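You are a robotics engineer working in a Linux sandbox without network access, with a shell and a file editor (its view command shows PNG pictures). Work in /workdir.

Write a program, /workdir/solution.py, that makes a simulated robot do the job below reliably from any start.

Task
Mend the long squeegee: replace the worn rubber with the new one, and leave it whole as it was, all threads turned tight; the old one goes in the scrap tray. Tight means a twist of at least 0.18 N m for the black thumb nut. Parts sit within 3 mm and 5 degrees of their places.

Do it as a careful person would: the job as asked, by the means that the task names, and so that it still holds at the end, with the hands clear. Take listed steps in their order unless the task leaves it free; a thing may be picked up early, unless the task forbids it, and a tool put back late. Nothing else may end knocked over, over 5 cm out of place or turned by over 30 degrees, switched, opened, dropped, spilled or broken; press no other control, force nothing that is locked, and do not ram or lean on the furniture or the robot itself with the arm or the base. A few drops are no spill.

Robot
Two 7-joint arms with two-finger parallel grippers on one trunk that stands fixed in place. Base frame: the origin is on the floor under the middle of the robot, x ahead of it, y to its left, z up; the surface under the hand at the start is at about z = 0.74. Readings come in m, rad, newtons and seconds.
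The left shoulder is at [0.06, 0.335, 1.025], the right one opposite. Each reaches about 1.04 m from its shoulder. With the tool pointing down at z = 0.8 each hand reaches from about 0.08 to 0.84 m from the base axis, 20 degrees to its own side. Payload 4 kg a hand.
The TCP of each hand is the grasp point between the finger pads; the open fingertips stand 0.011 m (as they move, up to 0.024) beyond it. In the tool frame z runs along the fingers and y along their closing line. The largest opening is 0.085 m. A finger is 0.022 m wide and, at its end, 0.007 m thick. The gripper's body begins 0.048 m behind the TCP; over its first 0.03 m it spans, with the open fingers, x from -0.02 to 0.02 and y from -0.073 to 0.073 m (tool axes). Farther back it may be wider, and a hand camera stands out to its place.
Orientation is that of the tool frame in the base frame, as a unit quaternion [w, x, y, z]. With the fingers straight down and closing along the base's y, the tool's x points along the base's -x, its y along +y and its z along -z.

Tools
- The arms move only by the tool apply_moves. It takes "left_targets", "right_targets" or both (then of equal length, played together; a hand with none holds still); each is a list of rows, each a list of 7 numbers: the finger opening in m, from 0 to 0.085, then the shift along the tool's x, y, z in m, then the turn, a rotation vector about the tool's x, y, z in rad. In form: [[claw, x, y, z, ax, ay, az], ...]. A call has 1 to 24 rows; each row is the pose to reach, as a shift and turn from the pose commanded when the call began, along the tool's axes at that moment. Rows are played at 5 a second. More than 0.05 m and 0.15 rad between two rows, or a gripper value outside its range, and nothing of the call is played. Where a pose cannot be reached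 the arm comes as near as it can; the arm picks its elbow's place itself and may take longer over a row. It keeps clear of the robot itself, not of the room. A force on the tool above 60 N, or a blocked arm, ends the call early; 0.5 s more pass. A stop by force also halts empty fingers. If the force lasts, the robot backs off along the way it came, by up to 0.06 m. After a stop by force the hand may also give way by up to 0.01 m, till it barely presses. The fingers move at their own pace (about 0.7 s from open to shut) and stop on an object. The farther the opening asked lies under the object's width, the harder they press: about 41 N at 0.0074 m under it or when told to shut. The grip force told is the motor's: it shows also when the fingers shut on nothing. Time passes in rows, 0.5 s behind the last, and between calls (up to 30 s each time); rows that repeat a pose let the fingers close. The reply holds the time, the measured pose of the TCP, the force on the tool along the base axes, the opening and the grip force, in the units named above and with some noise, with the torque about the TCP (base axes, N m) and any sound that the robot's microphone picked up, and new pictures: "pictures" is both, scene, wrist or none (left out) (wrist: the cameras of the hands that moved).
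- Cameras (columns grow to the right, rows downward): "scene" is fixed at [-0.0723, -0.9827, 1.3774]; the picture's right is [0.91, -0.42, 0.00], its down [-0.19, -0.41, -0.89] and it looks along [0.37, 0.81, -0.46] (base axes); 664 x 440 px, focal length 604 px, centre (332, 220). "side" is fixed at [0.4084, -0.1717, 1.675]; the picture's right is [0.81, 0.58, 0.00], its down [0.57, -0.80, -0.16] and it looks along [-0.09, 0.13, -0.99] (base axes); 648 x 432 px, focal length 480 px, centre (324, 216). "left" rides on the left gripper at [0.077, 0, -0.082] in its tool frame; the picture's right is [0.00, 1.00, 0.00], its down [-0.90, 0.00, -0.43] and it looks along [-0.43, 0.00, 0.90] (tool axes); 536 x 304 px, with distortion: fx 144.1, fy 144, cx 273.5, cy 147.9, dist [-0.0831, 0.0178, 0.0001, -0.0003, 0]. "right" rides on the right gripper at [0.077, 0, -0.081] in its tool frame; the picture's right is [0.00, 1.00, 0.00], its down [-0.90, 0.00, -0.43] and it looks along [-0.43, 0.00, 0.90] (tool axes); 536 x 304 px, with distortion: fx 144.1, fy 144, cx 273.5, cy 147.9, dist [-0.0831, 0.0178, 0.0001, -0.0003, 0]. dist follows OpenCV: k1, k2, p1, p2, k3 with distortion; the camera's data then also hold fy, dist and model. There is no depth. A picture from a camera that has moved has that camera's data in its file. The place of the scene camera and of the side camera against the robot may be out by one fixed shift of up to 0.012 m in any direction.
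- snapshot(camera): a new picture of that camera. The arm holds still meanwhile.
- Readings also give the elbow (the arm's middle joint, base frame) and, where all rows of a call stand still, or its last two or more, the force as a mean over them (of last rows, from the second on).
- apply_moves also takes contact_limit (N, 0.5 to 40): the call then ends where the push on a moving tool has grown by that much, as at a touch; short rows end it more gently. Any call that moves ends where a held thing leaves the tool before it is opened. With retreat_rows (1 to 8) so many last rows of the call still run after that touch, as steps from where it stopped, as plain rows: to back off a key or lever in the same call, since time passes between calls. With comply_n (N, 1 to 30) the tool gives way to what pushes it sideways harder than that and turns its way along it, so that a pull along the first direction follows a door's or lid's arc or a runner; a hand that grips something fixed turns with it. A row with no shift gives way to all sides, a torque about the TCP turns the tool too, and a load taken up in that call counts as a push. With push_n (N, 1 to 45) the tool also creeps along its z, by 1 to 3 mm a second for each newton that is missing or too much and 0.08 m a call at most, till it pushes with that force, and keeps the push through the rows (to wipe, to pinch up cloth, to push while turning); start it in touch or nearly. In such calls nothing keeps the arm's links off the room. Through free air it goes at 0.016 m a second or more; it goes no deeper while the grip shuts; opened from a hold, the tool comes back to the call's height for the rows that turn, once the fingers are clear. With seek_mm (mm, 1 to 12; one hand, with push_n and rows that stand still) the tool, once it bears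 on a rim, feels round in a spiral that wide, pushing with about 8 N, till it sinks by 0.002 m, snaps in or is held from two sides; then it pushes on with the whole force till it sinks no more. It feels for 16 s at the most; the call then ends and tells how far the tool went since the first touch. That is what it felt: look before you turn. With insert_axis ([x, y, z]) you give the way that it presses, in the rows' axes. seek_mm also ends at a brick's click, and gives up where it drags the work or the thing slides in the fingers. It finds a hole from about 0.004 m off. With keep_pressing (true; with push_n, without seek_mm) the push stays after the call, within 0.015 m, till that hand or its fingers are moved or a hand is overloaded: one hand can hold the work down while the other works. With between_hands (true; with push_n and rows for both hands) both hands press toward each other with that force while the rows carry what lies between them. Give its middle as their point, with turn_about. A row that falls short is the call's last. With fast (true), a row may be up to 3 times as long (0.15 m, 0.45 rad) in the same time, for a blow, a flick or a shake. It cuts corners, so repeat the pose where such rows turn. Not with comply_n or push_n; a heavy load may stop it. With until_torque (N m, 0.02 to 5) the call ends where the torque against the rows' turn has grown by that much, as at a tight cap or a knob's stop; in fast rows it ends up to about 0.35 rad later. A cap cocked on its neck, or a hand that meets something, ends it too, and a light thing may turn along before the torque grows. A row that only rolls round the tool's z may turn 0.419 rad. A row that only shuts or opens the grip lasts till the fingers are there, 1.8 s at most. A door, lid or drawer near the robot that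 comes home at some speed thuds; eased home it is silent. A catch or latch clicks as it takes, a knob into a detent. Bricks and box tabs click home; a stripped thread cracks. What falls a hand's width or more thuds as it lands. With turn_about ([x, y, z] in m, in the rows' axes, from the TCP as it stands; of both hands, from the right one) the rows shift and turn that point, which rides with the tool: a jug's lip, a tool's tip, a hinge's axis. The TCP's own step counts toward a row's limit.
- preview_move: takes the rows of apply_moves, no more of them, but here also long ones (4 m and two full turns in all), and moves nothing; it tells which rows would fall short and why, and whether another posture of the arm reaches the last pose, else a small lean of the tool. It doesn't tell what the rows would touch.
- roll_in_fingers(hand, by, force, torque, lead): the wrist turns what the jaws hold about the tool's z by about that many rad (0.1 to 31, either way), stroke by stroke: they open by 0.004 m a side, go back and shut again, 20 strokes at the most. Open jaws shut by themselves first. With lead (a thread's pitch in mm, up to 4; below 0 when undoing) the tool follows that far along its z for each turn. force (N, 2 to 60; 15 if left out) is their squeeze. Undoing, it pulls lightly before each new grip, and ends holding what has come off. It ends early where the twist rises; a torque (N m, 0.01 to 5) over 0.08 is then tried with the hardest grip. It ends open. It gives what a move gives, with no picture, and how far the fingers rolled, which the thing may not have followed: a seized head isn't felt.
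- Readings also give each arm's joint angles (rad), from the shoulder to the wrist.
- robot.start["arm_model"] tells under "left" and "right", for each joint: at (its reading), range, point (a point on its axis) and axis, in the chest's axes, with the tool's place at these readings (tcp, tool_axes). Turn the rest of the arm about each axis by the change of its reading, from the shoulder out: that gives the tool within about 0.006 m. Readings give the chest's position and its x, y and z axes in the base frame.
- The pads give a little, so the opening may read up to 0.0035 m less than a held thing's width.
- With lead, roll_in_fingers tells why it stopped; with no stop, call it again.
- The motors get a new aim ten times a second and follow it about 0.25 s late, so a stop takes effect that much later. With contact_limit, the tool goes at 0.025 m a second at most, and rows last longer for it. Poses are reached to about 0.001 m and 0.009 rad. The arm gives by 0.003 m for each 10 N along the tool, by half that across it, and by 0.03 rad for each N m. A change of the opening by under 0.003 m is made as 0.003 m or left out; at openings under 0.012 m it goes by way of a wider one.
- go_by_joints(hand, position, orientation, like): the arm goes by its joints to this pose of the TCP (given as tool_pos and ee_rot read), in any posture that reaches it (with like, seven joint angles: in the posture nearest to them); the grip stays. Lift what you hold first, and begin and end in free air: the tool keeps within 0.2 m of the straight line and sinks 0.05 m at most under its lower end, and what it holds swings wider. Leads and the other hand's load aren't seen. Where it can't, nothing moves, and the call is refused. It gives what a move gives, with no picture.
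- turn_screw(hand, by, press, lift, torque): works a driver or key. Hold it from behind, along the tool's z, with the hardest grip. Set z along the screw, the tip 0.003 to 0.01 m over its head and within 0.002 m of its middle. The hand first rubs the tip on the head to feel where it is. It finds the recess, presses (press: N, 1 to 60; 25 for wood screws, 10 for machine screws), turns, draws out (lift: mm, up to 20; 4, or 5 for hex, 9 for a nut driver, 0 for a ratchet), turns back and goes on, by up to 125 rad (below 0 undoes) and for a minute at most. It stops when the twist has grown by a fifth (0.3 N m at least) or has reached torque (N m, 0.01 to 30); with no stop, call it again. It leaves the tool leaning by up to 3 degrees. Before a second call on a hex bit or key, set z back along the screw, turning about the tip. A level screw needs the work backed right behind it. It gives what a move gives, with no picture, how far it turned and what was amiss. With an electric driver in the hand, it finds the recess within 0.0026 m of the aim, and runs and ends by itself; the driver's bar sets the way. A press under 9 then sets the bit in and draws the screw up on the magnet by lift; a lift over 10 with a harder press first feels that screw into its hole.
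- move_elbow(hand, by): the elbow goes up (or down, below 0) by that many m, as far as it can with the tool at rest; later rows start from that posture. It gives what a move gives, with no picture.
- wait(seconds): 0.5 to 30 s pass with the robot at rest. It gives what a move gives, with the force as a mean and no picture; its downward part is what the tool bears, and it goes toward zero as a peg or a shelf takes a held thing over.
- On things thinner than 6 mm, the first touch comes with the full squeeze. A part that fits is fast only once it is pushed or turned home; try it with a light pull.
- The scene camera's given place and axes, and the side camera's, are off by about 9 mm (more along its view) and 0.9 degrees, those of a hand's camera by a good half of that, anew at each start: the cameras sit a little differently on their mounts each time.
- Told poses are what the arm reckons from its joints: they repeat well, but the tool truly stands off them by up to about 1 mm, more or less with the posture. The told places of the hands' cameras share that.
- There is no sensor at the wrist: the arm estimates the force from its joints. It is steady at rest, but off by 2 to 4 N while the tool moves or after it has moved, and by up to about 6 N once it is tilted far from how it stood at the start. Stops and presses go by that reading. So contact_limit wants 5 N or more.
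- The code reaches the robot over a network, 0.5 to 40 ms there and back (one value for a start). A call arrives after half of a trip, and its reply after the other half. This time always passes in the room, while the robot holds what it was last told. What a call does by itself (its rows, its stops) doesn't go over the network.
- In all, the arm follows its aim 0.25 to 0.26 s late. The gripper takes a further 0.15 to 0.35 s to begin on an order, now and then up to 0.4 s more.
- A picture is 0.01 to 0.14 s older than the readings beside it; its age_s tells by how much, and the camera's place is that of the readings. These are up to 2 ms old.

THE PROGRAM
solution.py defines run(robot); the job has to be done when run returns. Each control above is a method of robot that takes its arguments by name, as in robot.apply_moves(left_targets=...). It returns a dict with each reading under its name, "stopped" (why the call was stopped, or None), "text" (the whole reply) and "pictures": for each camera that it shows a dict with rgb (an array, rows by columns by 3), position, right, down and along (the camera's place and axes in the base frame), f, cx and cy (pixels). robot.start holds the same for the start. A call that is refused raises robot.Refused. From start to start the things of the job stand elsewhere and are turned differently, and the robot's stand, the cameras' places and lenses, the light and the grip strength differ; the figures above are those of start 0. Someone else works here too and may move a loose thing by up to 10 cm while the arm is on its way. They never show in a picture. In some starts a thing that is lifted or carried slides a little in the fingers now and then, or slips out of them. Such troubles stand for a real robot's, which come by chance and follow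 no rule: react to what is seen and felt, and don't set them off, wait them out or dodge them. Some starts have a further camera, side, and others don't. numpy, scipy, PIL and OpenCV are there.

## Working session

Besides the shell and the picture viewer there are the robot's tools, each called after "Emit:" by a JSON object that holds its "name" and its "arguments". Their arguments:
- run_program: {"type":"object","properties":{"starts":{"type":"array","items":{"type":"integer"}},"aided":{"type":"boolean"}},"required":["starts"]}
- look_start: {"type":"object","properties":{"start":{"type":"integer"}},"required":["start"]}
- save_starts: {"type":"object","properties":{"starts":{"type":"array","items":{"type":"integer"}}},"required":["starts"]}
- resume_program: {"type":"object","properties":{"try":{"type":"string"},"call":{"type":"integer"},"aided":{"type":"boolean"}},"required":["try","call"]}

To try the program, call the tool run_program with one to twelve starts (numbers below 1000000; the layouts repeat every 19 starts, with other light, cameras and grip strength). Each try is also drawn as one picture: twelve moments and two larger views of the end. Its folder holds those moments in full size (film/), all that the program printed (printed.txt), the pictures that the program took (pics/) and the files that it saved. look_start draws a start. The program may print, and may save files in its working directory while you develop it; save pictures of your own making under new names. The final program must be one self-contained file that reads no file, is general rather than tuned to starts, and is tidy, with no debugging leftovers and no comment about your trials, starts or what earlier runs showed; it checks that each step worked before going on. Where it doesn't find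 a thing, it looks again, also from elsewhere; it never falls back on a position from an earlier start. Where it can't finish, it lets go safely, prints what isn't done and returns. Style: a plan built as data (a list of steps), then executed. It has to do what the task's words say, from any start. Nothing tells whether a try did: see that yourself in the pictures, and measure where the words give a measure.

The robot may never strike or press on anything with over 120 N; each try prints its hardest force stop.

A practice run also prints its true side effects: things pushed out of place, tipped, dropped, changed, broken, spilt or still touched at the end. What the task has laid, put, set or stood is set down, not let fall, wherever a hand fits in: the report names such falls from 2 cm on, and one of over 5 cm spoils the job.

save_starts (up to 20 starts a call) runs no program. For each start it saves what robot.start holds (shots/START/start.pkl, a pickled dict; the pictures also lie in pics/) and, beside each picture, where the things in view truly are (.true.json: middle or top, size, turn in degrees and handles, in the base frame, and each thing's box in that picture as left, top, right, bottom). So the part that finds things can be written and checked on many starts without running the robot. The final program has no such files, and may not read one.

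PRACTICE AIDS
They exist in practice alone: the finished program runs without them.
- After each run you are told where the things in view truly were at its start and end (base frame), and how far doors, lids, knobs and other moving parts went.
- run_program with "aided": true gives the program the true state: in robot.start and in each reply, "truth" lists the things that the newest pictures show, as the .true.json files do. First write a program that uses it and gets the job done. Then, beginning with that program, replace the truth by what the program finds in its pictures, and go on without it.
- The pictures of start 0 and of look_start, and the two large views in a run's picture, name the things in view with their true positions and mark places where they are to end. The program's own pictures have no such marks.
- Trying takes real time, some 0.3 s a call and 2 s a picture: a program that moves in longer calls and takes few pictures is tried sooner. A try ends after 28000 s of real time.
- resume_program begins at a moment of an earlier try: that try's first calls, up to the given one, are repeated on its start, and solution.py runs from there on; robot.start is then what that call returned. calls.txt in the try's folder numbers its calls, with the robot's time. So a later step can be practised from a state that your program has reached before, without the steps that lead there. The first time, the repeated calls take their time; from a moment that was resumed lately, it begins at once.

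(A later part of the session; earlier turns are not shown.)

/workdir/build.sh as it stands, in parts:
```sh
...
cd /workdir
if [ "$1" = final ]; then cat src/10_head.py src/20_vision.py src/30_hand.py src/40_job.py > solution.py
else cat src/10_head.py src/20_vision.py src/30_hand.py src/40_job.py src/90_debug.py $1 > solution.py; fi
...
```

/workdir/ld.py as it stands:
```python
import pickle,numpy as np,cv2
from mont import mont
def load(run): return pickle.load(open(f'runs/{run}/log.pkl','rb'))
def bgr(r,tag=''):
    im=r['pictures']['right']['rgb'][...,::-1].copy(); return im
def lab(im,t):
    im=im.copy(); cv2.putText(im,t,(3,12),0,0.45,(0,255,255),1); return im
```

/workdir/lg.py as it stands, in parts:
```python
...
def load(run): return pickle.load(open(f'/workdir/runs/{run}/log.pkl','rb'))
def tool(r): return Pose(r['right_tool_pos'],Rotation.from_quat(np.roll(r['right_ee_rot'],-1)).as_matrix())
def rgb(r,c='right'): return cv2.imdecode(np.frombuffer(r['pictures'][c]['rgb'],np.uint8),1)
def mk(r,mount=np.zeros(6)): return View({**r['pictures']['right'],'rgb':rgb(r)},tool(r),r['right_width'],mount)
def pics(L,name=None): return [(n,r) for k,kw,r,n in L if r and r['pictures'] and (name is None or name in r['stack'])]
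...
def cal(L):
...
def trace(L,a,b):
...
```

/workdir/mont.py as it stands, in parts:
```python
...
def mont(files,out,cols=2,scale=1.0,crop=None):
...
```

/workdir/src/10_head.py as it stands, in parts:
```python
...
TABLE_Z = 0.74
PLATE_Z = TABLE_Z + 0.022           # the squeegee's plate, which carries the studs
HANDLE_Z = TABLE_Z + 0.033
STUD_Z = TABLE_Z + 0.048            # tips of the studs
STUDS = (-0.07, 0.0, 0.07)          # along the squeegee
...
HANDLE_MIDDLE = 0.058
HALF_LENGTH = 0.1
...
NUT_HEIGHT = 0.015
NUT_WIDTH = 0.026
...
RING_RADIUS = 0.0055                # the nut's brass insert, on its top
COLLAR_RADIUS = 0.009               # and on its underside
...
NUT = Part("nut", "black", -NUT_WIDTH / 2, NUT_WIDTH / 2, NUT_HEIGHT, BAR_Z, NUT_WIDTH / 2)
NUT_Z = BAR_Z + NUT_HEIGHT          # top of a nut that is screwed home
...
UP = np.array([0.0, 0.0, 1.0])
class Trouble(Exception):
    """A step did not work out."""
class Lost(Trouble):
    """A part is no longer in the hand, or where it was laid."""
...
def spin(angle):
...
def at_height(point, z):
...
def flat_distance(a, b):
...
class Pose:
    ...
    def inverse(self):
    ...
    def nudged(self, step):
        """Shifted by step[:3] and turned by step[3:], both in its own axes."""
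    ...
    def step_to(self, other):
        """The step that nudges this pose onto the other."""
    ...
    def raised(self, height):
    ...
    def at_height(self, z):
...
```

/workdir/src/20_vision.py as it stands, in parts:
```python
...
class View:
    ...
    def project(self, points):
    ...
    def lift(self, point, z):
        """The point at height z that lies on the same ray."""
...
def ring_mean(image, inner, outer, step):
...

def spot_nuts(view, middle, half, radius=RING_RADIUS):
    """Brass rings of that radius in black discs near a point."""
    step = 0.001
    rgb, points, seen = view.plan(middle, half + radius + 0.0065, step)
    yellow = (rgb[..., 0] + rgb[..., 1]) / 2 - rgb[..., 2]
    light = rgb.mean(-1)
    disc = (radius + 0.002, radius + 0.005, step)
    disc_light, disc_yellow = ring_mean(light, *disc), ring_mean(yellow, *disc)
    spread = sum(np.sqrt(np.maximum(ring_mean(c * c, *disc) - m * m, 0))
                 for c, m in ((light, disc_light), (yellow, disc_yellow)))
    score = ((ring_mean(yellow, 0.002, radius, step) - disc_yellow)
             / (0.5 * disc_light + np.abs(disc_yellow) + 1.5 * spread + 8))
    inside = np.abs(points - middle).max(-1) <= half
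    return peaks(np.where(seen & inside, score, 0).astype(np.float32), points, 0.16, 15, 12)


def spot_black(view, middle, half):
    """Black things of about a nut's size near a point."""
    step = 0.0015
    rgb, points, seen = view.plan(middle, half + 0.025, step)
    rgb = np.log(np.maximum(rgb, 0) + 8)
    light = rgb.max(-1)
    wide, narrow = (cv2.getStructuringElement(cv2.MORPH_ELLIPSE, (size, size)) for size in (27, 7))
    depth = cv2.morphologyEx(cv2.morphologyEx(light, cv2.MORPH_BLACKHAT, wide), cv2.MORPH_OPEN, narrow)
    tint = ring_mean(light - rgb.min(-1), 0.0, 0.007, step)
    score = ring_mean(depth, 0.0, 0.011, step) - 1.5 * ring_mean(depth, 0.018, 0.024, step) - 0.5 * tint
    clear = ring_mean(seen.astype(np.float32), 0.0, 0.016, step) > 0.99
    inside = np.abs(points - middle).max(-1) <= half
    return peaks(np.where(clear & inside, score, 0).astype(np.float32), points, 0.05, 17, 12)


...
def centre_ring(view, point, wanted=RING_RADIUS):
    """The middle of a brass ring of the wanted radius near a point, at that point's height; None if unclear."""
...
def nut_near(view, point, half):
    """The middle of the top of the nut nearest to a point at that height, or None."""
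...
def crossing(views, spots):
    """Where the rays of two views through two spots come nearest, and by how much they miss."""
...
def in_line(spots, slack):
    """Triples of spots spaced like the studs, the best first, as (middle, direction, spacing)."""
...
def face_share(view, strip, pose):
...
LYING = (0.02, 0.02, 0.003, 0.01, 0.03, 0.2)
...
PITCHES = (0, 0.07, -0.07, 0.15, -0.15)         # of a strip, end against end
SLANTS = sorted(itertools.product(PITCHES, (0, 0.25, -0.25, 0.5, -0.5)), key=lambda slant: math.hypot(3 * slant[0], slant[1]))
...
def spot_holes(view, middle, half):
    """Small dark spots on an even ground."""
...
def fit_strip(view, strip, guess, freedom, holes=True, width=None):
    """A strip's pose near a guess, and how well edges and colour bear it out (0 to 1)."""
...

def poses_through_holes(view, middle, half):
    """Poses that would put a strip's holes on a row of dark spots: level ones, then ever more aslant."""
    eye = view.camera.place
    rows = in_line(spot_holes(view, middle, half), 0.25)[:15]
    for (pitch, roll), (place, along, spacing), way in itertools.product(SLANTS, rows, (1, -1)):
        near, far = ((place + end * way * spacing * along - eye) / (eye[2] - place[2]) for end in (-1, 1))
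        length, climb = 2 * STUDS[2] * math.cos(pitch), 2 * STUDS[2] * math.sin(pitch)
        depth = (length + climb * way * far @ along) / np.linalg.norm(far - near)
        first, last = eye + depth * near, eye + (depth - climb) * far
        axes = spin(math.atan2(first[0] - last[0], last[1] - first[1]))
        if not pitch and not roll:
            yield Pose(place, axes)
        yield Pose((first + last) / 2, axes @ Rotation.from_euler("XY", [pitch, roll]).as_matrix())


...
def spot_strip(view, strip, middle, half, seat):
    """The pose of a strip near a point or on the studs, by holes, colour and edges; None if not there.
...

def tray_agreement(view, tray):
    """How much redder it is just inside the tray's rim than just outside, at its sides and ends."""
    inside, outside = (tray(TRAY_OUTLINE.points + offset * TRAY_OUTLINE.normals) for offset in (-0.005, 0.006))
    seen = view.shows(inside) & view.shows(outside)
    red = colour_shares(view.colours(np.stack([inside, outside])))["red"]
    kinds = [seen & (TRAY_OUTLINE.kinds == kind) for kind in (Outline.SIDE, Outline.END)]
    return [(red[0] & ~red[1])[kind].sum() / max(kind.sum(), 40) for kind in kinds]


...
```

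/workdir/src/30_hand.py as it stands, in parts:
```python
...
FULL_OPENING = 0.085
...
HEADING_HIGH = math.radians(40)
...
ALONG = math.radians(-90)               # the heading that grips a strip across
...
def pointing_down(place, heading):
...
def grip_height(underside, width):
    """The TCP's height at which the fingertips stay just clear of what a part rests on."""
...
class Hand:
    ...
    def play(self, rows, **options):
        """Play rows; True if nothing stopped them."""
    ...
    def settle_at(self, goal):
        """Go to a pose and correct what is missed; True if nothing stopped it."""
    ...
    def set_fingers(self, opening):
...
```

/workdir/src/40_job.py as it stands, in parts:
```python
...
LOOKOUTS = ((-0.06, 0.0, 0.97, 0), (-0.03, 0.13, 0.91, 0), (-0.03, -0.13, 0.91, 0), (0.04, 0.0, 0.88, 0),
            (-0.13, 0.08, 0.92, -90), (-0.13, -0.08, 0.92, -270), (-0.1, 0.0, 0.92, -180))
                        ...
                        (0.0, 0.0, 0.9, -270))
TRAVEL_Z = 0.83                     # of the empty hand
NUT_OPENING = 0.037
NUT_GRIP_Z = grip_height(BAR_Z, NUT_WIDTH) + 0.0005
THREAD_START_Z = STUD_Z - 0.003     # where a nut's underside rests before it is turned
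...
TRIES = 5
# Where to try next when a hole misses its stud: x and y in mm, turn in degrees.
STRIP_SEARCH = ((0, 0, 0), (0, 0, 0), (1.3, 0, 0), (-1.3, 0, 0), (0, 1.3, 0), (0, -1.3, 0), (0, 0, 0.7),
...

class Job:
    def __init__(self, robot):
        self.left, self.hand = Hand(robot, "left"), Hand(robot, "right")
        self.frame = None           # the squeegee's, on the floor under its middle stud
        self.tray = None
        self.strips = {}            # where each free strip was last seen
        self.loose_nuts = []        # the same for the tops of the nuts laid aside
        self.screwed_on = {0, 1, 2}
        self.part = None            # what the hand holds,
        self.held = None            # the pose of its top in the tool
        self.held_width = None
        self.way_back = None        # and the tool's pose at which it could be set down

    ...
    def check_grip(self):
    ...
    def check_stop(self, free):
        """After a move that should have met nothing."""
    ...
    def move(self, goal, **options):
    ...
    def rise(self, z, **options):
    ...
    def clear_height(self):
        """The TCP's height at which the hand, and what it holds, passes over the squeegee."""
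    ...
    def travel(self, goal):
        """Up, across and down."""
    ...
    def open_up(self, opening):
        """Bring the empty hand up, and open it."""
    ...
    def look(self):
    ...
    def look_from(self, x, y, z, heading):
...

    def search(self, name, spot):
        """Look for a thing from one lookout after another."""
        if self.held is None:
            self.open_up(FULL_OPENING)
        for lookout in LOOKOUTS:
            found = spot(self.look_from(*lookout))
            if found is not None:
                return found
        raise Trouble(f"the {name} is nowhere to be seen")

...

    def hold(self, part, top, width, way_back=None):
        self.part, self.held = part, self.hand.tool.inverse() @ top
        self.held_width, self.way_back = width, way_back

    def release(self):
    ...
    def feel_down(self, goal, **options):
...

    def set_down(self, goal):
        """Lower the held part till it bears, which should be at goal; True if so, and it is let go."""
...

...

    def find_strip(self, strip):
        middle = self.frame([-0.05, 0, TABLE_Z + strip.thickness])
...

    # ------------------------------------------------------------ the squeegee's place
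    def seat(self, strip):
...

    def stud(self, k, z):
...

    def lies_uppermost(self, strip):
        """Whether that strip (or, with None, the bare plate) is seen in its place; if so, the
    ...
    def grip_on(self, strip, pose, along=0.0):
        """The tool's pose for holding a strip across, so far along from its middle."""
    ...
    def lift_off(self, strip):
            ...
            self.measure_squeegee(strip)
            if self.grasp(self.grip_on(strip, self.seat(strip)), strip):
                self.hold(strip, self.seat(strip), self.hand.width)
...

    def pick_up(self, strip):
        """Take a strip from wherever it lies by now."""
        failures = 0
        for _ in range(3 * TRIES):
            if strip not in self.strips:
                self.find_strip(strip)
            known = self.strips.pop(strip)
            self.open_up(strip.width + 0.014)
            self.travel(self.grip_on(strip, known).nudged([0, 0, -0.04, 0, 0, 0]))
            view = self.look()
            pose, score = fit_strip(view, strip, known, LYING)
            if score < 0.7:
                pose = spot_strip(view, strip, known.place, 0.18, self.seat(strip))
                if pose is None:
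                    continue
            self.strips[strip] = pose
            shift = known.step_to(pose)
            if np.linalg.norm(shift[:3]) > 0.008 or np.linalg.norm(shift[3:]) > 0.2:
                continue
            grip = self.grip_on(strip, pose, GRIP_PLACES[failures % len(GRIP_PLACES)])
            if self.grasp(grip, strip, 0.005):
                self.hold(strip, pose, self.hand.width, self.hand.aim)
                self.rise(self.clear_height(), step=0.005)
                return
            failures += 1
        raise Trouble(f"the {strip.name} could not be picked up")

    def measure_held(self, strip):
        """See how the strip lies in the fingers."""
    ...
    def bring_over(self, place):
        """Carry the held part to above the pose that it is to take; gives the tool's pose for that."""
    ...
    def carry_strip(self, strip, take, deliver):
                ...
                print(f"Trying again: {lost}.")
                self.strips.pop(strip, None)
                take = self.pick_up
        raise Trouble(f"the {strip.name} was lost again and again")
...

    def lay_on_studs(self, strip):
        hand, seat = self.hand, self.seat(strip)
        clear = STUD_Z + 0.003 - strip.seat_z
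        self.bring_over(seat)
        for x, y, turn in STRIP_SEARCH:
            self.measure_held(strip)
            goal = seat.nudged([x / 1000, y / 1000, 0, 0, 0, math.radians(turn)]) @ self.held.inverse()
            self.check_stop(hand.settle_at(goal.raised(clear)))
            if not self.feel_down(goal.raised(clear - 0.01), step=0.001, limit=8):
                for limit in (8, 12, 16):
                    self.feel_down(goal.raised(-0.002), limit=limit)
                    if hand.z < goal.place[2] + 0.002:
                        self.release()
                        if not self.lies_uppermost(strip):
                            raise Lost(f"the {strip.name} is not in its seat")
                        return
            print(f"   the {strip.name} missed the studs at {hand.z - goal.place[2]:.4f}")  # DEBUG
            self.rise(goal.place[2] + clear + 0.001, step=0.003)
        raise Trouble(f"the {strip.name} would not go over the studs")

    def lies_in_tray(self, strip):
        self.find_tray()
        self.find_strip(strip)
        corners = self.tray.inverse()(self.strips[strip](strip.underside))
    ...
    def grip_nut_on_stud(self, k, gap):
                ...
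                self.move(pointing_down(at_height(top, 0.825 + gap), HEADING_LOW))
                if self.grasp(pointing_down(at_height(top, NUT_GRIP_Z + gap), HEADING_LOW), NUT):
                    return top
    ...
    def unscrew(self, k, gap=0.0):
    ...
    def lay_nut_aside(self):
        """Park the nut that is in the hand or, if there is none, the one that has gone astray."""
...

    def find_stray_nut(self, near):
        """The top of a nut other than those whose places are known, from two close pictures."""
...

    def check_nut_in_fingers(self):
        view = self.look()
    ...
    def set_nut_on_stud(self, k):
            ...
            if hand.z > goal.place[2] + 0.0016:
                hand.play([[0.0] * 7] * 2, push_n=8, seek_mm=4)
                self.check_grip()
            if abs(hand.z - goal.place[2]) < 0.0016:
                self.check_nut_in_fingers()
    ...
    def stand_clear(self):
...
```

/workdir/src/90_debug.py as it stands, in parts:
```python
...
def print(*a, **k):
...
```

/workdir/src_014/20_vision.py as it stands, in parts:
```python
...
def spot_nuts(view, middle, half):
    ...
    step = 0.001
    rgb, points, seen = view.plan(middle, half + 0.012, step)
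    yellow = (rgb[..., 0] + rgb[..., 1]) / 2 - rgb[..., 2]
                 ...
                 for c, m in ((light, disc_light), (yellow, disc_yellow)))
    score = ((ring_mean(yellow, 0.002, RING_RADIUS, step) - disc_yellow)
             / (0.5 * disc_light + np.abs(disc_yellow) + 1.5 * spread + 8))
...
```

```bash
cd /workdir && python3 - <<'EOF'
p='src/20_vision.py'; s=open(p).read()
s=s.replace('def spot_nuts(view, middle, half, radius=RING_RADIUS):\n    """Brass rings of that radius in black discs near a point."""','def spot_nuts(view, middle, half, least=0.16):\n    """Brass rings in black discs near a point."""')
s=s.replace('half + radius + 0.0065','half + 0.012').replace('disc = (radius + 0.002, radius + 0.005, step)','disc = (0.0075, 0.0105, step)').replace('ring_mean(yellow, 0.002, radius, step)','ring_mean(yellow, 0.002, RING_RADIUS, step)').replace('points, 0.16, 15, 12)','points, least, 15, 12)')
s=s.replace('def spot_black(view, middle, half):','def spot_black(view, middle, half, least):').replace('points, 0.05, 17, 12)','points, least, 17, 12)')
old=s[s.index('def poses_through_holes('):s.index('def tray_agreement')]
new='''def poses_through_holes(view, middle, half, slants):
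    """Poses that would put a strip's holes on a row of dark spots, at each of the slants."""
    eye = view.camera.place
    rows = in_line(spot_holes(view, middle, half), 0.25)[:15]
    for (pitch, roll), (place, along, spacing), way in itertools.product(slants, rows, (1, -1)):
        near, far = ((place + end * way * spacing * along - eye) / (eye[2] - place[2]) for end in (-1, 1))
        length, climb = 2 * STUDS[2] * math.cos(pitch), 2 * STUDS[2] * math.sin(pitch)
        depth = (length + climb * way * far @ along) / np.linalg.norm(far - near)
        first, last = eye + depth * near, eye + (depth - climb) * far
        axes = spin(math.atan2(first[0] - last[0], last[1] - first[1]))
        if not pitch and not roll:
            yield Pose(place, axes)
        yield Pose((first + last) / 2, axes @ Rotation.from_euler("XY", [pitch, roll]).as_matrix())


def poses_on_studs(seat):
    """Poses of a strip in its seat, or caught part way down the studs."""
    for height, pitch in itertools.product(np.arange(0, 0.0271, 0.0045), PITCHES):
        if abs(pitch) * HALF_LENGTH < height + 0.002:
            yield seat.nudged([0, 0, height, pitch, 0, 0])


def best_strip(view, strip, guesses, holes=True):
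    """The pose near one of the guesses that the picture bears out best; None if none is borne out."""
    best, best_score = None, 0.72
    for guess in guesses:
        if TABLE_Z < guess.place[2] < STUD_Z + 0.03 and face_share(view, strip, guess) > 0.8:
            pose, score = fit_strip(view, strip, guess, LYING, holes)
            if score > best_score:
                best, best_score = pose, score
            if best_score > 0.88:
                break
    return best


'''
s=s.replace(old,new)
open(p,'w').write(s)

p='src/40_job.py'; s=open(p).read()
def sub(a,b,new):
    global s
    i=s.index(a); j=s.index(b,i); s=s[:i]+new+s[j:]
def rep(a,b):
    global s
    assert s.count(a)==1,(a,s.count(a)); s=s.replace(a,b)
sub('# Where to try next when a hole','\n\nclass Job','''# What to try in turn when something is in the fingers' way.  For a strip: how far along it, and
# the room beside it; for a nut: the heading in degrees, and how shallow the grip may be.
STRIP_GRIPS = ((0.0, 0.014), (0.0, 0.006), (0.04, 0.007), (-0.04, 0.007), (0.08, 0.008), (-0.08, 0.008))
NUT_GRIPS = ((0, 0.003), (-90, 0.003), (0, 0.009), (-45, 0.009), (-135, 0.009), (-90, 0.009))
TURNING_PLACE = (HANDLE_MIDDLE, 0.05, HANDLE_Z)     # where a nut that has tumbled is turned over
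''')
rep('''TRAVEL_Z = 0.83                     # of the empty hand
''','''TRAVEL_Z = 0.83                     # of the empty hand
HOVER_Z = 0.815
''')
rep('''        self.strips = {}            # where each free strip was last seen
        self.loose_nuts = []        # the same for the tops of the nuts laid aside
''','''        self.strips = {}            # where each free strip was last seen, laid or lost
        self.loose_nuts = []        # the tops of the nuts laid aside
''')
rep('''            self.held = None
            raise Lost(f"the {self.part.name} slipped''','''            if self.part is not NUT:
                self.strips[self.part] = self.hand.tool @ self.held
            self.held = None
            raise Lost(f"the {self.part.name} slipped''')
sub('    def search(','    def hold(','''    def search(self, name, *ways):
        """Look for a thing from one lookout after another, by one way of spotting it after another."""
        if self.held is None:
            self.open_up(FULL_OPENING)
        for spot, lookout in itertools.product(ways, LOOKOUTS):
            found = spot(self.look_from(*lookout))
            if found is not None:
                return found
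        raise Trouble(f"the {name} is nowhere to be seen")

    def hover(self, grip, opening):
        """Bring the open hand to where it can go straight in to a grip."""
        self.open_up(opening)
        self.travel(grip.nudged([0, 0, min(-0.03, (HOVER_Z - grip.place[2]) / grip.axes[2, 2]), 0, 0, 0]))

    def grasp(self, grip, widths, shallow=0.003):
        """Go in round a part and shut; True if one of those widths is in the fingers.
        If they meet something they may stay so much more shallow."""
        hand, opening = self.hand, self.hand.opening

        def short_by(distance):
            return grip.nudged([0, 0, -distance, 0, 0, 0])

        start = short_by(-grip.step_to(hand.tool)[2])
        self.check_stop(hand.settle_at(start))
        for _ in range(2):
            if not hand.feel_down(grip, step=0.004, limit=9):
                break
        left = hand.tool.step_to(grip)[2]
        if left < shallow:
            hand.settle_at(short_by(max(0.0, left - 0.001)))
            hand.set_fingers(0.0)
            if any(abs(hand.width - width + 0.001) < 0.0035 for width in widths):
                return True
            hand.set_fingers(opening)
        self.move(start)
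        return False

''')
sub('    def find_strip(','    # ------------------------------------------------------------ the squeegee\'s place','''    def spot_strip(self, view, strip, near, half, slants):
        """A strip that looks alike both ways round is taken to lie the way of its seat."""
        guesses = poses_through_holes(view, at_height(near, max(near[2], TABLE_Z + strip.thickness)), half, slants)
        return best_strip(view, strip, (guess for guess in guesses
                                        if strip.middle or math.cos(guess.yaw - self.frame.yaw) > 0))

    def find_strip(self, strip):
        """Look for it lying level anywhere on the mat, then aslant where it last was."""
        anywhere = self.frame([-0.05, 0, TABLE_Z])
        near = at_height(self.strips[strip].place, HANDLE_Z) if strip in self.strips else anywhere
        self.strips[strip] = self.search(
            strip.name, lambda view: self.spot_strip(view, strip, anywhere, 0.33, SLANTS[:1]),
            lambda view: self.spot_strip(view, strip, near, 0.15, SLANTS))

''')
rep("self.grasp(self.grip_on(strip, self.seat(strip)), strip):","self.grasp(self.grip_on(strip, self.seat(strip)), [strip.width]):")
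sub('    def pick_up(','    def measure_held(','''    def pick_up(self, strip):
        """Take a strip from wherever it lies by now."""
        grips = itertools.cycle(STRIP_GRIPS)
        along, room = next(grips)
        for _ in range(4 * TRIES):
            known = self.strips[strip]
            self.hover(self.grip_on(strip, known), strip.width + room)
            view = self.look()
            pose = (best_strip(view, strip, [known]) or self.spot_strip(view, strip, known.place, 0.18, SLANTS)
                    or best_strip(view, strip, poses_on_studs(self.seat(strip)), holes=False))
            if pose is None:
                self.find_strip(strip)
                continue
            self.strips[strip], shift = pose, known.step_to(pose)
            if np.linalg.norm(shift[:3]) > 0.008 or np.linalg.norm(shift[3:]) > 0.2:
                continue
            grip = self.grip_on(strip, pose, along)
            if self.grasp(grip, [strip.width], 0.005):
                self.hold(strip, pose, self.hand.width, self.hand.aim)
                self.rise(self.clear_height(), step=0.005)
                return
            along, room = next(grips)
        raise Trouble(f"the {strip.name} could not be picked up")

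''')
rep('''                self.strips.pop(strip, None)
''','')
sub('    def lay_on_studs(','    def lies_in_tray(','''    def lay_on_studs(self, strip):
        hand, seat = self.hand, self.seat(strip)
        clear = STUD_Z + 0.003 - strip.seat_z
        self.bring_over(seat)
        for _ in range(TRIES):
            self.measure_held(strip)
            goal = seat @ self.held.inverse()
            self.check_stop(hand.settle_at(goal.raised(clear)))
            if self.feel_down(goal.raised(clear - 0.01), step=0.001, limit=8):
                print(f"   the {strip.name} missed the studs at {hand.z - goal.place[2]:.4f}")  # DEBUG
                self.feel_round()
            for limit in (8, 12, 16) if hand.z < goal.place[2] + clear - 0.007 else ():
                self.feel_down(hand.aim.at_height(goal.place[2] - 0.002), limit=limit)
                if hand.z < goal.place[2] + 0.002:
                    self.release()
                    self.strips[strip] = seat
                    if not self.lies_uppermost(strip):
                        raise Lost(f"the {strip.name} is not in its seat")
                    return
            self.rise(goal.place[2] + clear + 0.001, step=0.003)
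        raise Trouble(f"the {strip.name} would not go over the studs")

''')
rep('''    def set_down(self, goal):''','''    def feel_round(self):
        """With the held part bearing on a stud's tip, feel for the place where its hole goes over."""
        self.hand.play([[0.0] * 7] * 2, push_n=8, seek_mm=4)
        self.check_grip()

    def set_down(self, goal):''')
rep('''                hand.play([[0.0] * 7] * 2, push_n=8, seek_mm=4)
                self.check_grip()
''','''                self.feel_round()
''')
rep("HEADING_LOW), NUT):","HEADING_LOW), [NUT_WIDTH]):")
sub('    def find_stray_nut(','    def check_nut_in_fingers(','''    # ------------------------------------------------------------ a nut gone astray
    def find_stray_nut(self, near, shunned):
        """A nut other than those whose places are known, from two close pictures: where its top is,
        and the radius of the brass that is up.  If that is not seen, the nut is taken to lie on its
        side, and its top to be a nut's height above what it rests on."""
        placed = self.loose_nuts + [self.stud(k, NUT_Z) for k in self.screwed_on] + shunned
        examined = {spot_nuts: [], spot_black: []}

        def strays(view, spot, middle, half, least, others):
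            spots = [place for _, place in spot(view, at_height(middle, PLATE_Z), half, least)
                     if all(flat_distance(view.lift(place, nut[2]), nut) > 0.014 for nut in others)]
            return sorted(spots, key=lambda place: flat_distance(place, middle))

        def examine(view, spot):
            for rough in strays(view, spot, near, 0.33, 0.25, placed + examined[spot]):
                x, y, _ = self.frame.inverse()(rough)
                if not (-0.26 < x < 0.13 and abs(y) < 0.34 and rough[0] > 0.2):
                    continue
                examined[spot].append(rough)
                views = [self.look_from(min(x, 0.09), y, 0.85, heading) for heading in (-90, -270)]
                for pair in itertools.product(*[strays(close, spot, rough, 0.04, 0.08, placed) for close in views]):
                    top, miss = crossing(views, pair)
                    if miss > 0.004 or not TABLE_Z + 0.008 < top[2] < STUD_Z + NUT_HEIGHT + 0.005:
                        continue
                    for radius in (RING_RADIUS, COLLAR_RADIUS):
                        rings = [centre_ring(close, top, radius) for close in views]
                        if all(ring is not None for ring in rings):
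                            return crossing(views, rings)[0], radius
                    if spot is spot_black:
                        return top, None
            return None

        return self.search("nut", lambda view: examine(view, spot_nuts), lambda view: examine(view, spot_black))

    def grip_loose_nut(self, top, heading, widths, shallow=0.003):
        grip = pointing_down(at_height(top, grip_height(top[2] - NUT_HEIGHT, min(widths))), self.frame.yaw + heading)
        self.hover(grip, NUT_OPENING + 0.003)
        if not self.grasp(grip, widths, shallow):
            return False
        self.hold(NUT, Pose(top, np.eye(3)), self.hand.width, self.hand.aim)
        return True

    def tip_nut(self, place, before, after):
        """Turn the nut on the handle a quarter over; before and after are how tall it stands.
        The hand leans one way to take it by the tips of the fingers, and the other way to set it down."""
        def grip(tall, lean):
            middle = pointing_down(at_height(place, HANDLE_Z + tall / 2), self.frame.yaw + ALONG)
            return middle.nudged([0, 0, 0, 0, lean, 0]).nudged([math.copysign(0.0039, after - before), 0, -0.02, 0, 0, 0])

        first, last = grip(before, math.pi / 4), grip(after, -math.pi / 4)
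        self.hover(first, NUT_OPENING + 0.003)
        if not self.grasp(first, [NUT_WIDTH]):
            return False
        self.hold(NUT, Pose(at_height(place, HANDLE_Z + NUT_HEIGHT), np.eye(3)), self.hand.width)
        self.move(first.raised(0.025), step=0.01)
        self.move(last.raised(0.025))
        if not self.set_down(last):
            raise Trouble("something lies on the handle")
        return True

    def take_stray_nut(self):
        """Find it and take it, the right way up."""
        hand, turning = self.hand, self.frame(TURNING_PLACE)
        top, shunned, failures = hand.tool.place, [], 0
        for _ in range(4 * TRIES):
            top, brass = self.find_stray_nut(top, shunned)
            print("   stray", np.round(self.frame.inverse()(top) * 1e3, 1), brass)  # DEBUG
            for k in range(3):
                if brass and flat_distance(top, self.stud(k, 0)) < 0.003:
                    return self.unscrew(k, max(0.0, top[2] - NUT_Z))
            if brass != RING_RADIUS and flat_distance(top, turning) < 0.012:
                top[2] = HANDLE_Z + NUT_HEIGHT
                if brass:
                    if self.tip_nut(top, NUT_HEIGHT, NUT_WIDTH):
                        self.tip_nut(top, NUT_WIDTH, NUT_HEIGHT)
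                    continue
                if self.grip_loose_nut(top, 0.0, [NUT_HEIGHT]):
                    self.release()
                    self.tip_nut(top, NUT_WIDTH, NUT_HEIGHT)
                    continue
            heading, shallow = NUT_GRIPS[failures % len(NUT_GRIPS)]
            widths = [NUT_WIDTH] if brass else [NUT_WIDTH, NUT_HEIGHT]
            if not self.grip_loose_nut(top, math.radians(heading), widths, shallow):
                failures += 1
                if failures % len(NUT_GRIPS) == 0:
                    shunned.append(top)
            elif brass == RING_RADIUS:
                return None
            else:
                heading = ALONG if hand.width > (NUT_WIDTH + NUT_HEIGHT) / 2 else 0.0
                goal = pointing_down(turning + (NUT_HEIGHT + self.held.place[2]) * UP, self.frame.yaw + heading)
                self.travel(goal.at_height(self.clear_height()))
                if not self.set_down(goal):
                    raise Trouble("something lies on the handle")
                top = turning
        raise Trouble("the nut could not be picked up")

    # ------------------------------------------------------------ nuts on
    def take_parked_nut(self):
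        hand, known = self.hand, self.loose_nuts.pop()
        grip = pointing_down(at_height(known, grip_height(TABLE_Z, NUT_WIDTH)), HEADING_HIGH)
        self.open_up(NUT_OPENING + 0.003)
        self.travel(grip.raised(0.03))
        top = nut_near(self.look(), known, 0.02)
        if top is None or not self.grasp(Pose(at_height(top, grip.place[2]), grip.axes), [NUT_WIDTH]):
            raise Lost("the nut is not where it was laid")
        gripped = nut_near(hand.look(), at_height(hand.tool.place, top[2]), 0.005)
        self.hold(NUT, Pose(top if gripped is None else gripped, np.eye(3)), hand.width, hand.aim)

''')
open(p,'w').write(s)
EOF
python3 - <<'EOF'
from lg import *
L=load('015_start25'); mount,frame=cal(L)
trace(L,91,93)
open('src/92_exp.py','w').write(f'''

def _exp(robot):
    job = Job(robot); hand = job.hand
    hand.opening = 0.0
    hand.mount = np.array({[float(x) for x in mount]})
    job.frame = Pose([{frame.place[0]}, {frame.place[1]}, 0], spin({frame.yaw}))
    job.screwed_on = {{1, 2}}
    job.lay_nut_aside()
    print("parked", job.loose_nuts)
    job.stand_clear()
_real_run = _exp
''')
EOF
./build.sh src/92_exp.py
```

```text
91 176 _my_play/move [ 470.9 -193.9  823.5] h-0.1 F [1.5, -2.0, -0.4] T 0.21 w 0.0  
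      #    DROP nut [  -9. -134.  824.] 0.0
92 176 _my_play/set_fingers [ 471.  -193.9  823.5] h-0.1 F [1.5, -1.9, -0.4] T 0.21 w 0.0  
      # Trying again: the nut slipped out of the fingers.
93 178 _my_play/set_fingers [ 471.  -193.9  823.5] h-0.1 F [1.5, -1.9, -0.4] T 0.21 w 0.0109  
1506 solution.py
```

Emit:
{"name": "resume_program", "arguments": {"try": "015_start25", "call": 92, "aided": true}}

```text
start 25: the program ran to its end; ended at 2136 s after 1103 calls; force stops 0; side effects: none; picture: runs/018_start25/film.png
truly, at the start (base frame, m): new rubber middle [0.367, 0.177, 0.744], turned 80.0 degrees; clamp bar middle [0.48, -0.06, 0.775], turned -90.0 degrees; black thumb nut middle [0.48, 0.01, 0.786], turned -90.0 degrees; black thumb nut middle [0.48, -0.06, 0.786], turned -90.0 degrees; black thumb nut middle [0.48, -0.13, 0.786], turned -90.0 degrees; worn rubber middle [0.469, -0.06, 0.766], turned -90.0 degrees; scrap top [0.346, -0.17, 0.744], turned -74.0 degrees; long squeegee middle [0.513, -0.06, 0.768], turned -90.0 degrees; scrap tray middle [0.346, -0.17, 0.752], turned -74.0 degrees; yellow mesh panel middle [0.515, 0.313, 0.75], turned 0.0 degrees; green bundle middle [0.465, -0.4, 0.748], turned 0.0 degrees; squeegee leaflet middle [0.737, -0.073, 0.873], turned -108.0 degrees; red frame clip middle [0.374, 0.315, 0.748], turned -90.0 degrees; orange bundle middle [0.465, -0.475, 0.748], turned 0.0 degrees; red frame clip middle [0.374, 0.375, 0.748], turned -90.0 degrees; red frame clip middle [0.306, 0.315, 0.748], turned -90.0 degrees
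truly, at the end (base frame, m): new rubber middle [0.367, 0.177, 0.744], turned 80.0 degrees; clamp bar middle [0.48, -0.06, 0.775], turned -90.0 degrees; black thumb nut middle [0.48, 0.01, 0.786], turned -90.0 degrees; black thumb nut middle [0.48, -0.06, 0.786], turned -89.0 degrees; black thumb nut middle [0.538, -0.01, 0.78], turned -112.0 degrees; worn rubber middle [0.469, -0.06, 0.766], turned -90.0 degrees; scrap top [0.346, -0.17, 0.744], turned -74.0 degrees; long squeegee middle [0.513, -0.06, 0.768], turned -90.0 degrees; squeegee leaflet middle [0.737, -0.073, 0.873], turned -108.0 degrees; corner pin middle [0.335, 0.513, 0.76], turned -90.0 degrees; corner pin middle [0.335, 0.469, 0.76], turned -90.0 degrees; scrap tray middle [0.346, -0.17, 0.752], turned -74.0 degrees; red frame clip middle [0.374, 0.375, 0.748], turned -90.0 degrees; red frame clip middle [0.306, 0.375, 0.748], turned -90.0 degrees; red frame clip middle [0.374, 0.315, 0.748], turned -90.0 degrees; red frame clip middle [0.306, 0.315, 0.748], turned -90.0 degrees
...................................................................................................................................................................................................................................................................................................................................................................................................................................................................................................................................................................................................................................................................................................................................................................................................................................................................................................................................................................................................................................................................................................................................................................................................................................................................................................................................................................................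..........................................................................................................................................................................................................................................................................................................................................................................................................................................................................................................................................................................................................................................................................................................................................................................................................................................................................................................................................................................................................................................................................................................................................................................
['   stray [ 58.3  48.9 765. ] None']
```

```bash
cd /workdir && grep -v "^\.\.\." runs/018*/printed.txt | cut -c1-190 | tail -30
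```

```text
[296 718s]    stray [ 58.3  49.5 765. ] None
[373 856s]    stray [ 57.3  50.8 763.5] None
[447 992s]    stray [ 58.1  48.6 765. ] None
[530 1135s]    stray [ 58.9  48.5 765. ] None
[586 1222s]    stray [-27.2  92.1 769.3] 0.009
[610 1264s]    stray [-27.2  87.4 760.4] 0.009
[661 1370s]    stray [ 57.7  50.8 763.5] None
[716 1451s]    stray [ 69.   91.2 769.1] 0.009
[771 1561s]    stray [ 58.   50.7 765. ] None
[852 1702s]    stray [ 58.1  51.5 765. ] None
[898 1781s]    stray [-27.3  92.2 771. ] 0.009
[945 1873s]    stray [ 57.6  49.7 763.5] None
[990 1941s]    stray [ 91.2  98.1 791.6] 0.0055
[1014 1986s]    stray [ 69.3  90.9 769.2] 0.009
[1064 2085s]    stray [ 58.3  48.9 765. ] None
Traceback (most recent call last):
  File "solution.py", line 1488, in run
    _real_run(_Spy(robot))
    ~~~~~~~~~^^^^^^^^^^^^^
  File "solution.py", line 1503, in _exp
    job.lay_nut_aside()
    ~~~~~~~~~~~~~~~~~^^
  File "solution.py", line 1199, in lay_nut_aside
    self.take_stray_nut()
    ~~~~~~~~~~~~~~~~~~~^^
  File "solution.py", line 1301, in take_stray_nut
    raise Trouble("the nut could not be picked up")
<run_path>.Trouble: the nut could not be picked up

['   stray [ 58.3  48.9 765. ] None']
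```

```bash
cd /workdir && grep -v "^\.\.\." runs/018*/printed.txt | cut -c1-120 | head -8; python3 - <<'EOF'
from lg import *
L0=load('015_start25'); mount,frame=cal(L0)
L=load('018_start25')
ns=[n for k,kw,r,n in L if k=='print' and 'stray' in kw]
trace(L,ns[0],ns[0]+16)
p=frame([.058,.05,.788]); ims=[]
for n,r in [e for e in pics(L) if e[0]>ns[0]][:12]:
    v=mk(r,mount); c=v.project(p); im=rgb(r)[...,::-1]
    sp=[(round(float(s),2),round(flat_distance(v.lift(q,.788),p)*1e3,1)) for s,q in spot_nuts(v,at_height(p,PLATE_Z),0.06,0.05) if flat_distance(v.lift(q,.788),p)<0.012]
    print(n,np.round(frame.inverse()(v.tool.place)*1e3),sp,centre_ring(v,p,COLLAR_RADIUS) is not None,[(t['centre'],t['tilt']) for t in r['truth'] if 'nut' in t['name'] and flat_distance(t['centre'],p)<.03])
    im=cv2.warpAffine(im,np.float32([[4,0,90-4*c[0]],[0,4,90-4*c[1]]]),(180,180),flags=cv2.INTER_CUBIC)
    ims.append(lab(im,str(n)))
mont(ims,'v/a.png',6)
EOF
```

```text
[10 194s]    stray [  -1.2 -172.6  754.1] 0.009
[57 283s]    stray [-29.1 -74.9 769.5] 0.0055
[108 391s]    stray [ 58.5  49.8 765. ] None
[196 540s]    stray [ 58.1  50.  765. ] None
[240 608s]    stray [ 69.4  91.4 769.8] 0.009
[296 718s]    stray [ 58.3  49.5 765. ] None
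[373 856s]    stray [ 57.3  50.8 763.5] None
[447 992s]    stray [ 58.1  48.6 765. ] None
10 194 look/look [ 475.3 -228.1  849.6] h-270.2 F [1.5, -5.0, -0.3] T 0.08 w 0.0851 PIC 
      #    stray [  -1.2 -172.6  754.1] 0.009
11 195 set_fingers/open_up [ 475.3 -228.1  849.6] h-270.2 F [1.5, -5.0, -0.3] T 0.09 w 0.0403  
12 200 move/travel [ 477.2 -231.1  838.4] h-113.6 F [-0.1, -4.2, -0.6] T 0.06 w 0.0403  
13 204 move/travel [ 478.2 -233.8  830.4] h0.2 F [1.6, -1.6, -0.4] T 0.12 w 0.0403  
14 205 move/travel [ 477.7 -232.8  814.6] h0.1 F [0.5, -1.2, -1.5] T 0.03 w 0.0403  
15 206 settle_at/grasp [ 478.9 -232.9  814.7] h0.1 F [1.2, -3.7, -0.1] T 0.07 w 0.0403  
16 206 settle_at/grasp [ 478.8 -232.9  814.7] h-0.5 F [1.7, -2.3, -0.3] T 0.1 w 0.0403  
17 207 settle_at/grasp [ 478.8 -232.9  814.7] h-0.5 F [1.7, -2.3, -0.4] T 0.09 w 0.0403  
18 208 settle_at/grasp [ 478.8 -233.   814.7] h0.1 F [1.4, -3.2, 0.0] T 0.07 w 0.0403  
19 209 settle_at/grasp [ 478.8 -232.9  814.7] h0.1 F [1.4, -3.3, 0.0] T 0.07 w 0.0403  
20 210 settle_at/grasp [ 478.2 -233.   814.8] h0.1 F [-0.1, -3.1, -0.1] T 0.1 w 0.0403  
21 213 feel_down/grasp [ 478.6 -233.   762.8] h-0.2 F [0.6, -1.8, -0.8] T 0.14 w 0.0403  
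22 214 settle_at/grasp [ 478.6 -233.   763.2] h-0.2 F [0.5, -1.7, -0.8] T 0.14 w 0.0403  
23 215 set_fingers/grasp [ 478.6 -232.9  764.1] h-0.2 F [1.6, -3.1, 1.1] T 0.1 w 0.0248  
24 216 rise/travel [ 477.5 -232.5  822.8] h-0.2 F [0.3, -1.9, -0.6] T 0.09 w 0.0248  
25 220 move/travel [537.8 -10.3 822.7] h-90.2 F [1.6, -3.0, -1.3] T -0.03 w 0.0248  
26 221 feel_down/feel_down [538.2 -10.4 806. ] h-90.2 F [0.6, -4.0, -0.5] T 0.14 w 0.0248  
34 [-59.  -1. 970.] [(0.16, 2.6)] False [([0.538, -0.01, 0.78], 180)]
36 [-30. 130. 910.] [(0.17, 1.2)] True [([0.538, -0.01, 0.78], 180)]
38 [ -30. -130.  910.] [(0.17, 5.6), (0.08, 7.6)] False [([0.538, -0.01, 0.78], 180)]
40 [ 40.  -0. 880.] [(0.19, 6.8)] True [([0.538, -0.01, 0.78], 180)]
42 [ 87. 112. 849.] [(0.19, 5.0)] False [([0.538, -0.01, 0.78], 180)]
45 [ 86. 112. 850.] [(0.15, 4.5)] True [([0.538, -0.01, 0.78], 180)]
48 [-29.  99. 850.] [] False [([0.538, -0.01, 0.78], 180)]
51 [-29.  99. 850.] [(0.19, 6.1), (0.13, 6.1)] True [([0.538, -0.01, 0.78], 180)]
54 [ -29. -100.  850.] [] False [([0.538, -0.01, 0.78], 180)]
57 [ -29. -101.  850.] [(0.13, 11.6), (0.12, 8.5), (0.11, 7.8)] False [([0.538, -0.01, 0.78], 180)]
69 [-59.   1. 970.] [(0.17, 2.2)] False [([0.538, -0.01, 0.78], 180)]
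71 [-30. 131. 910.] [(0.18, 1.6)] False [([0.538, -0.01, 0.78], 180)]
```

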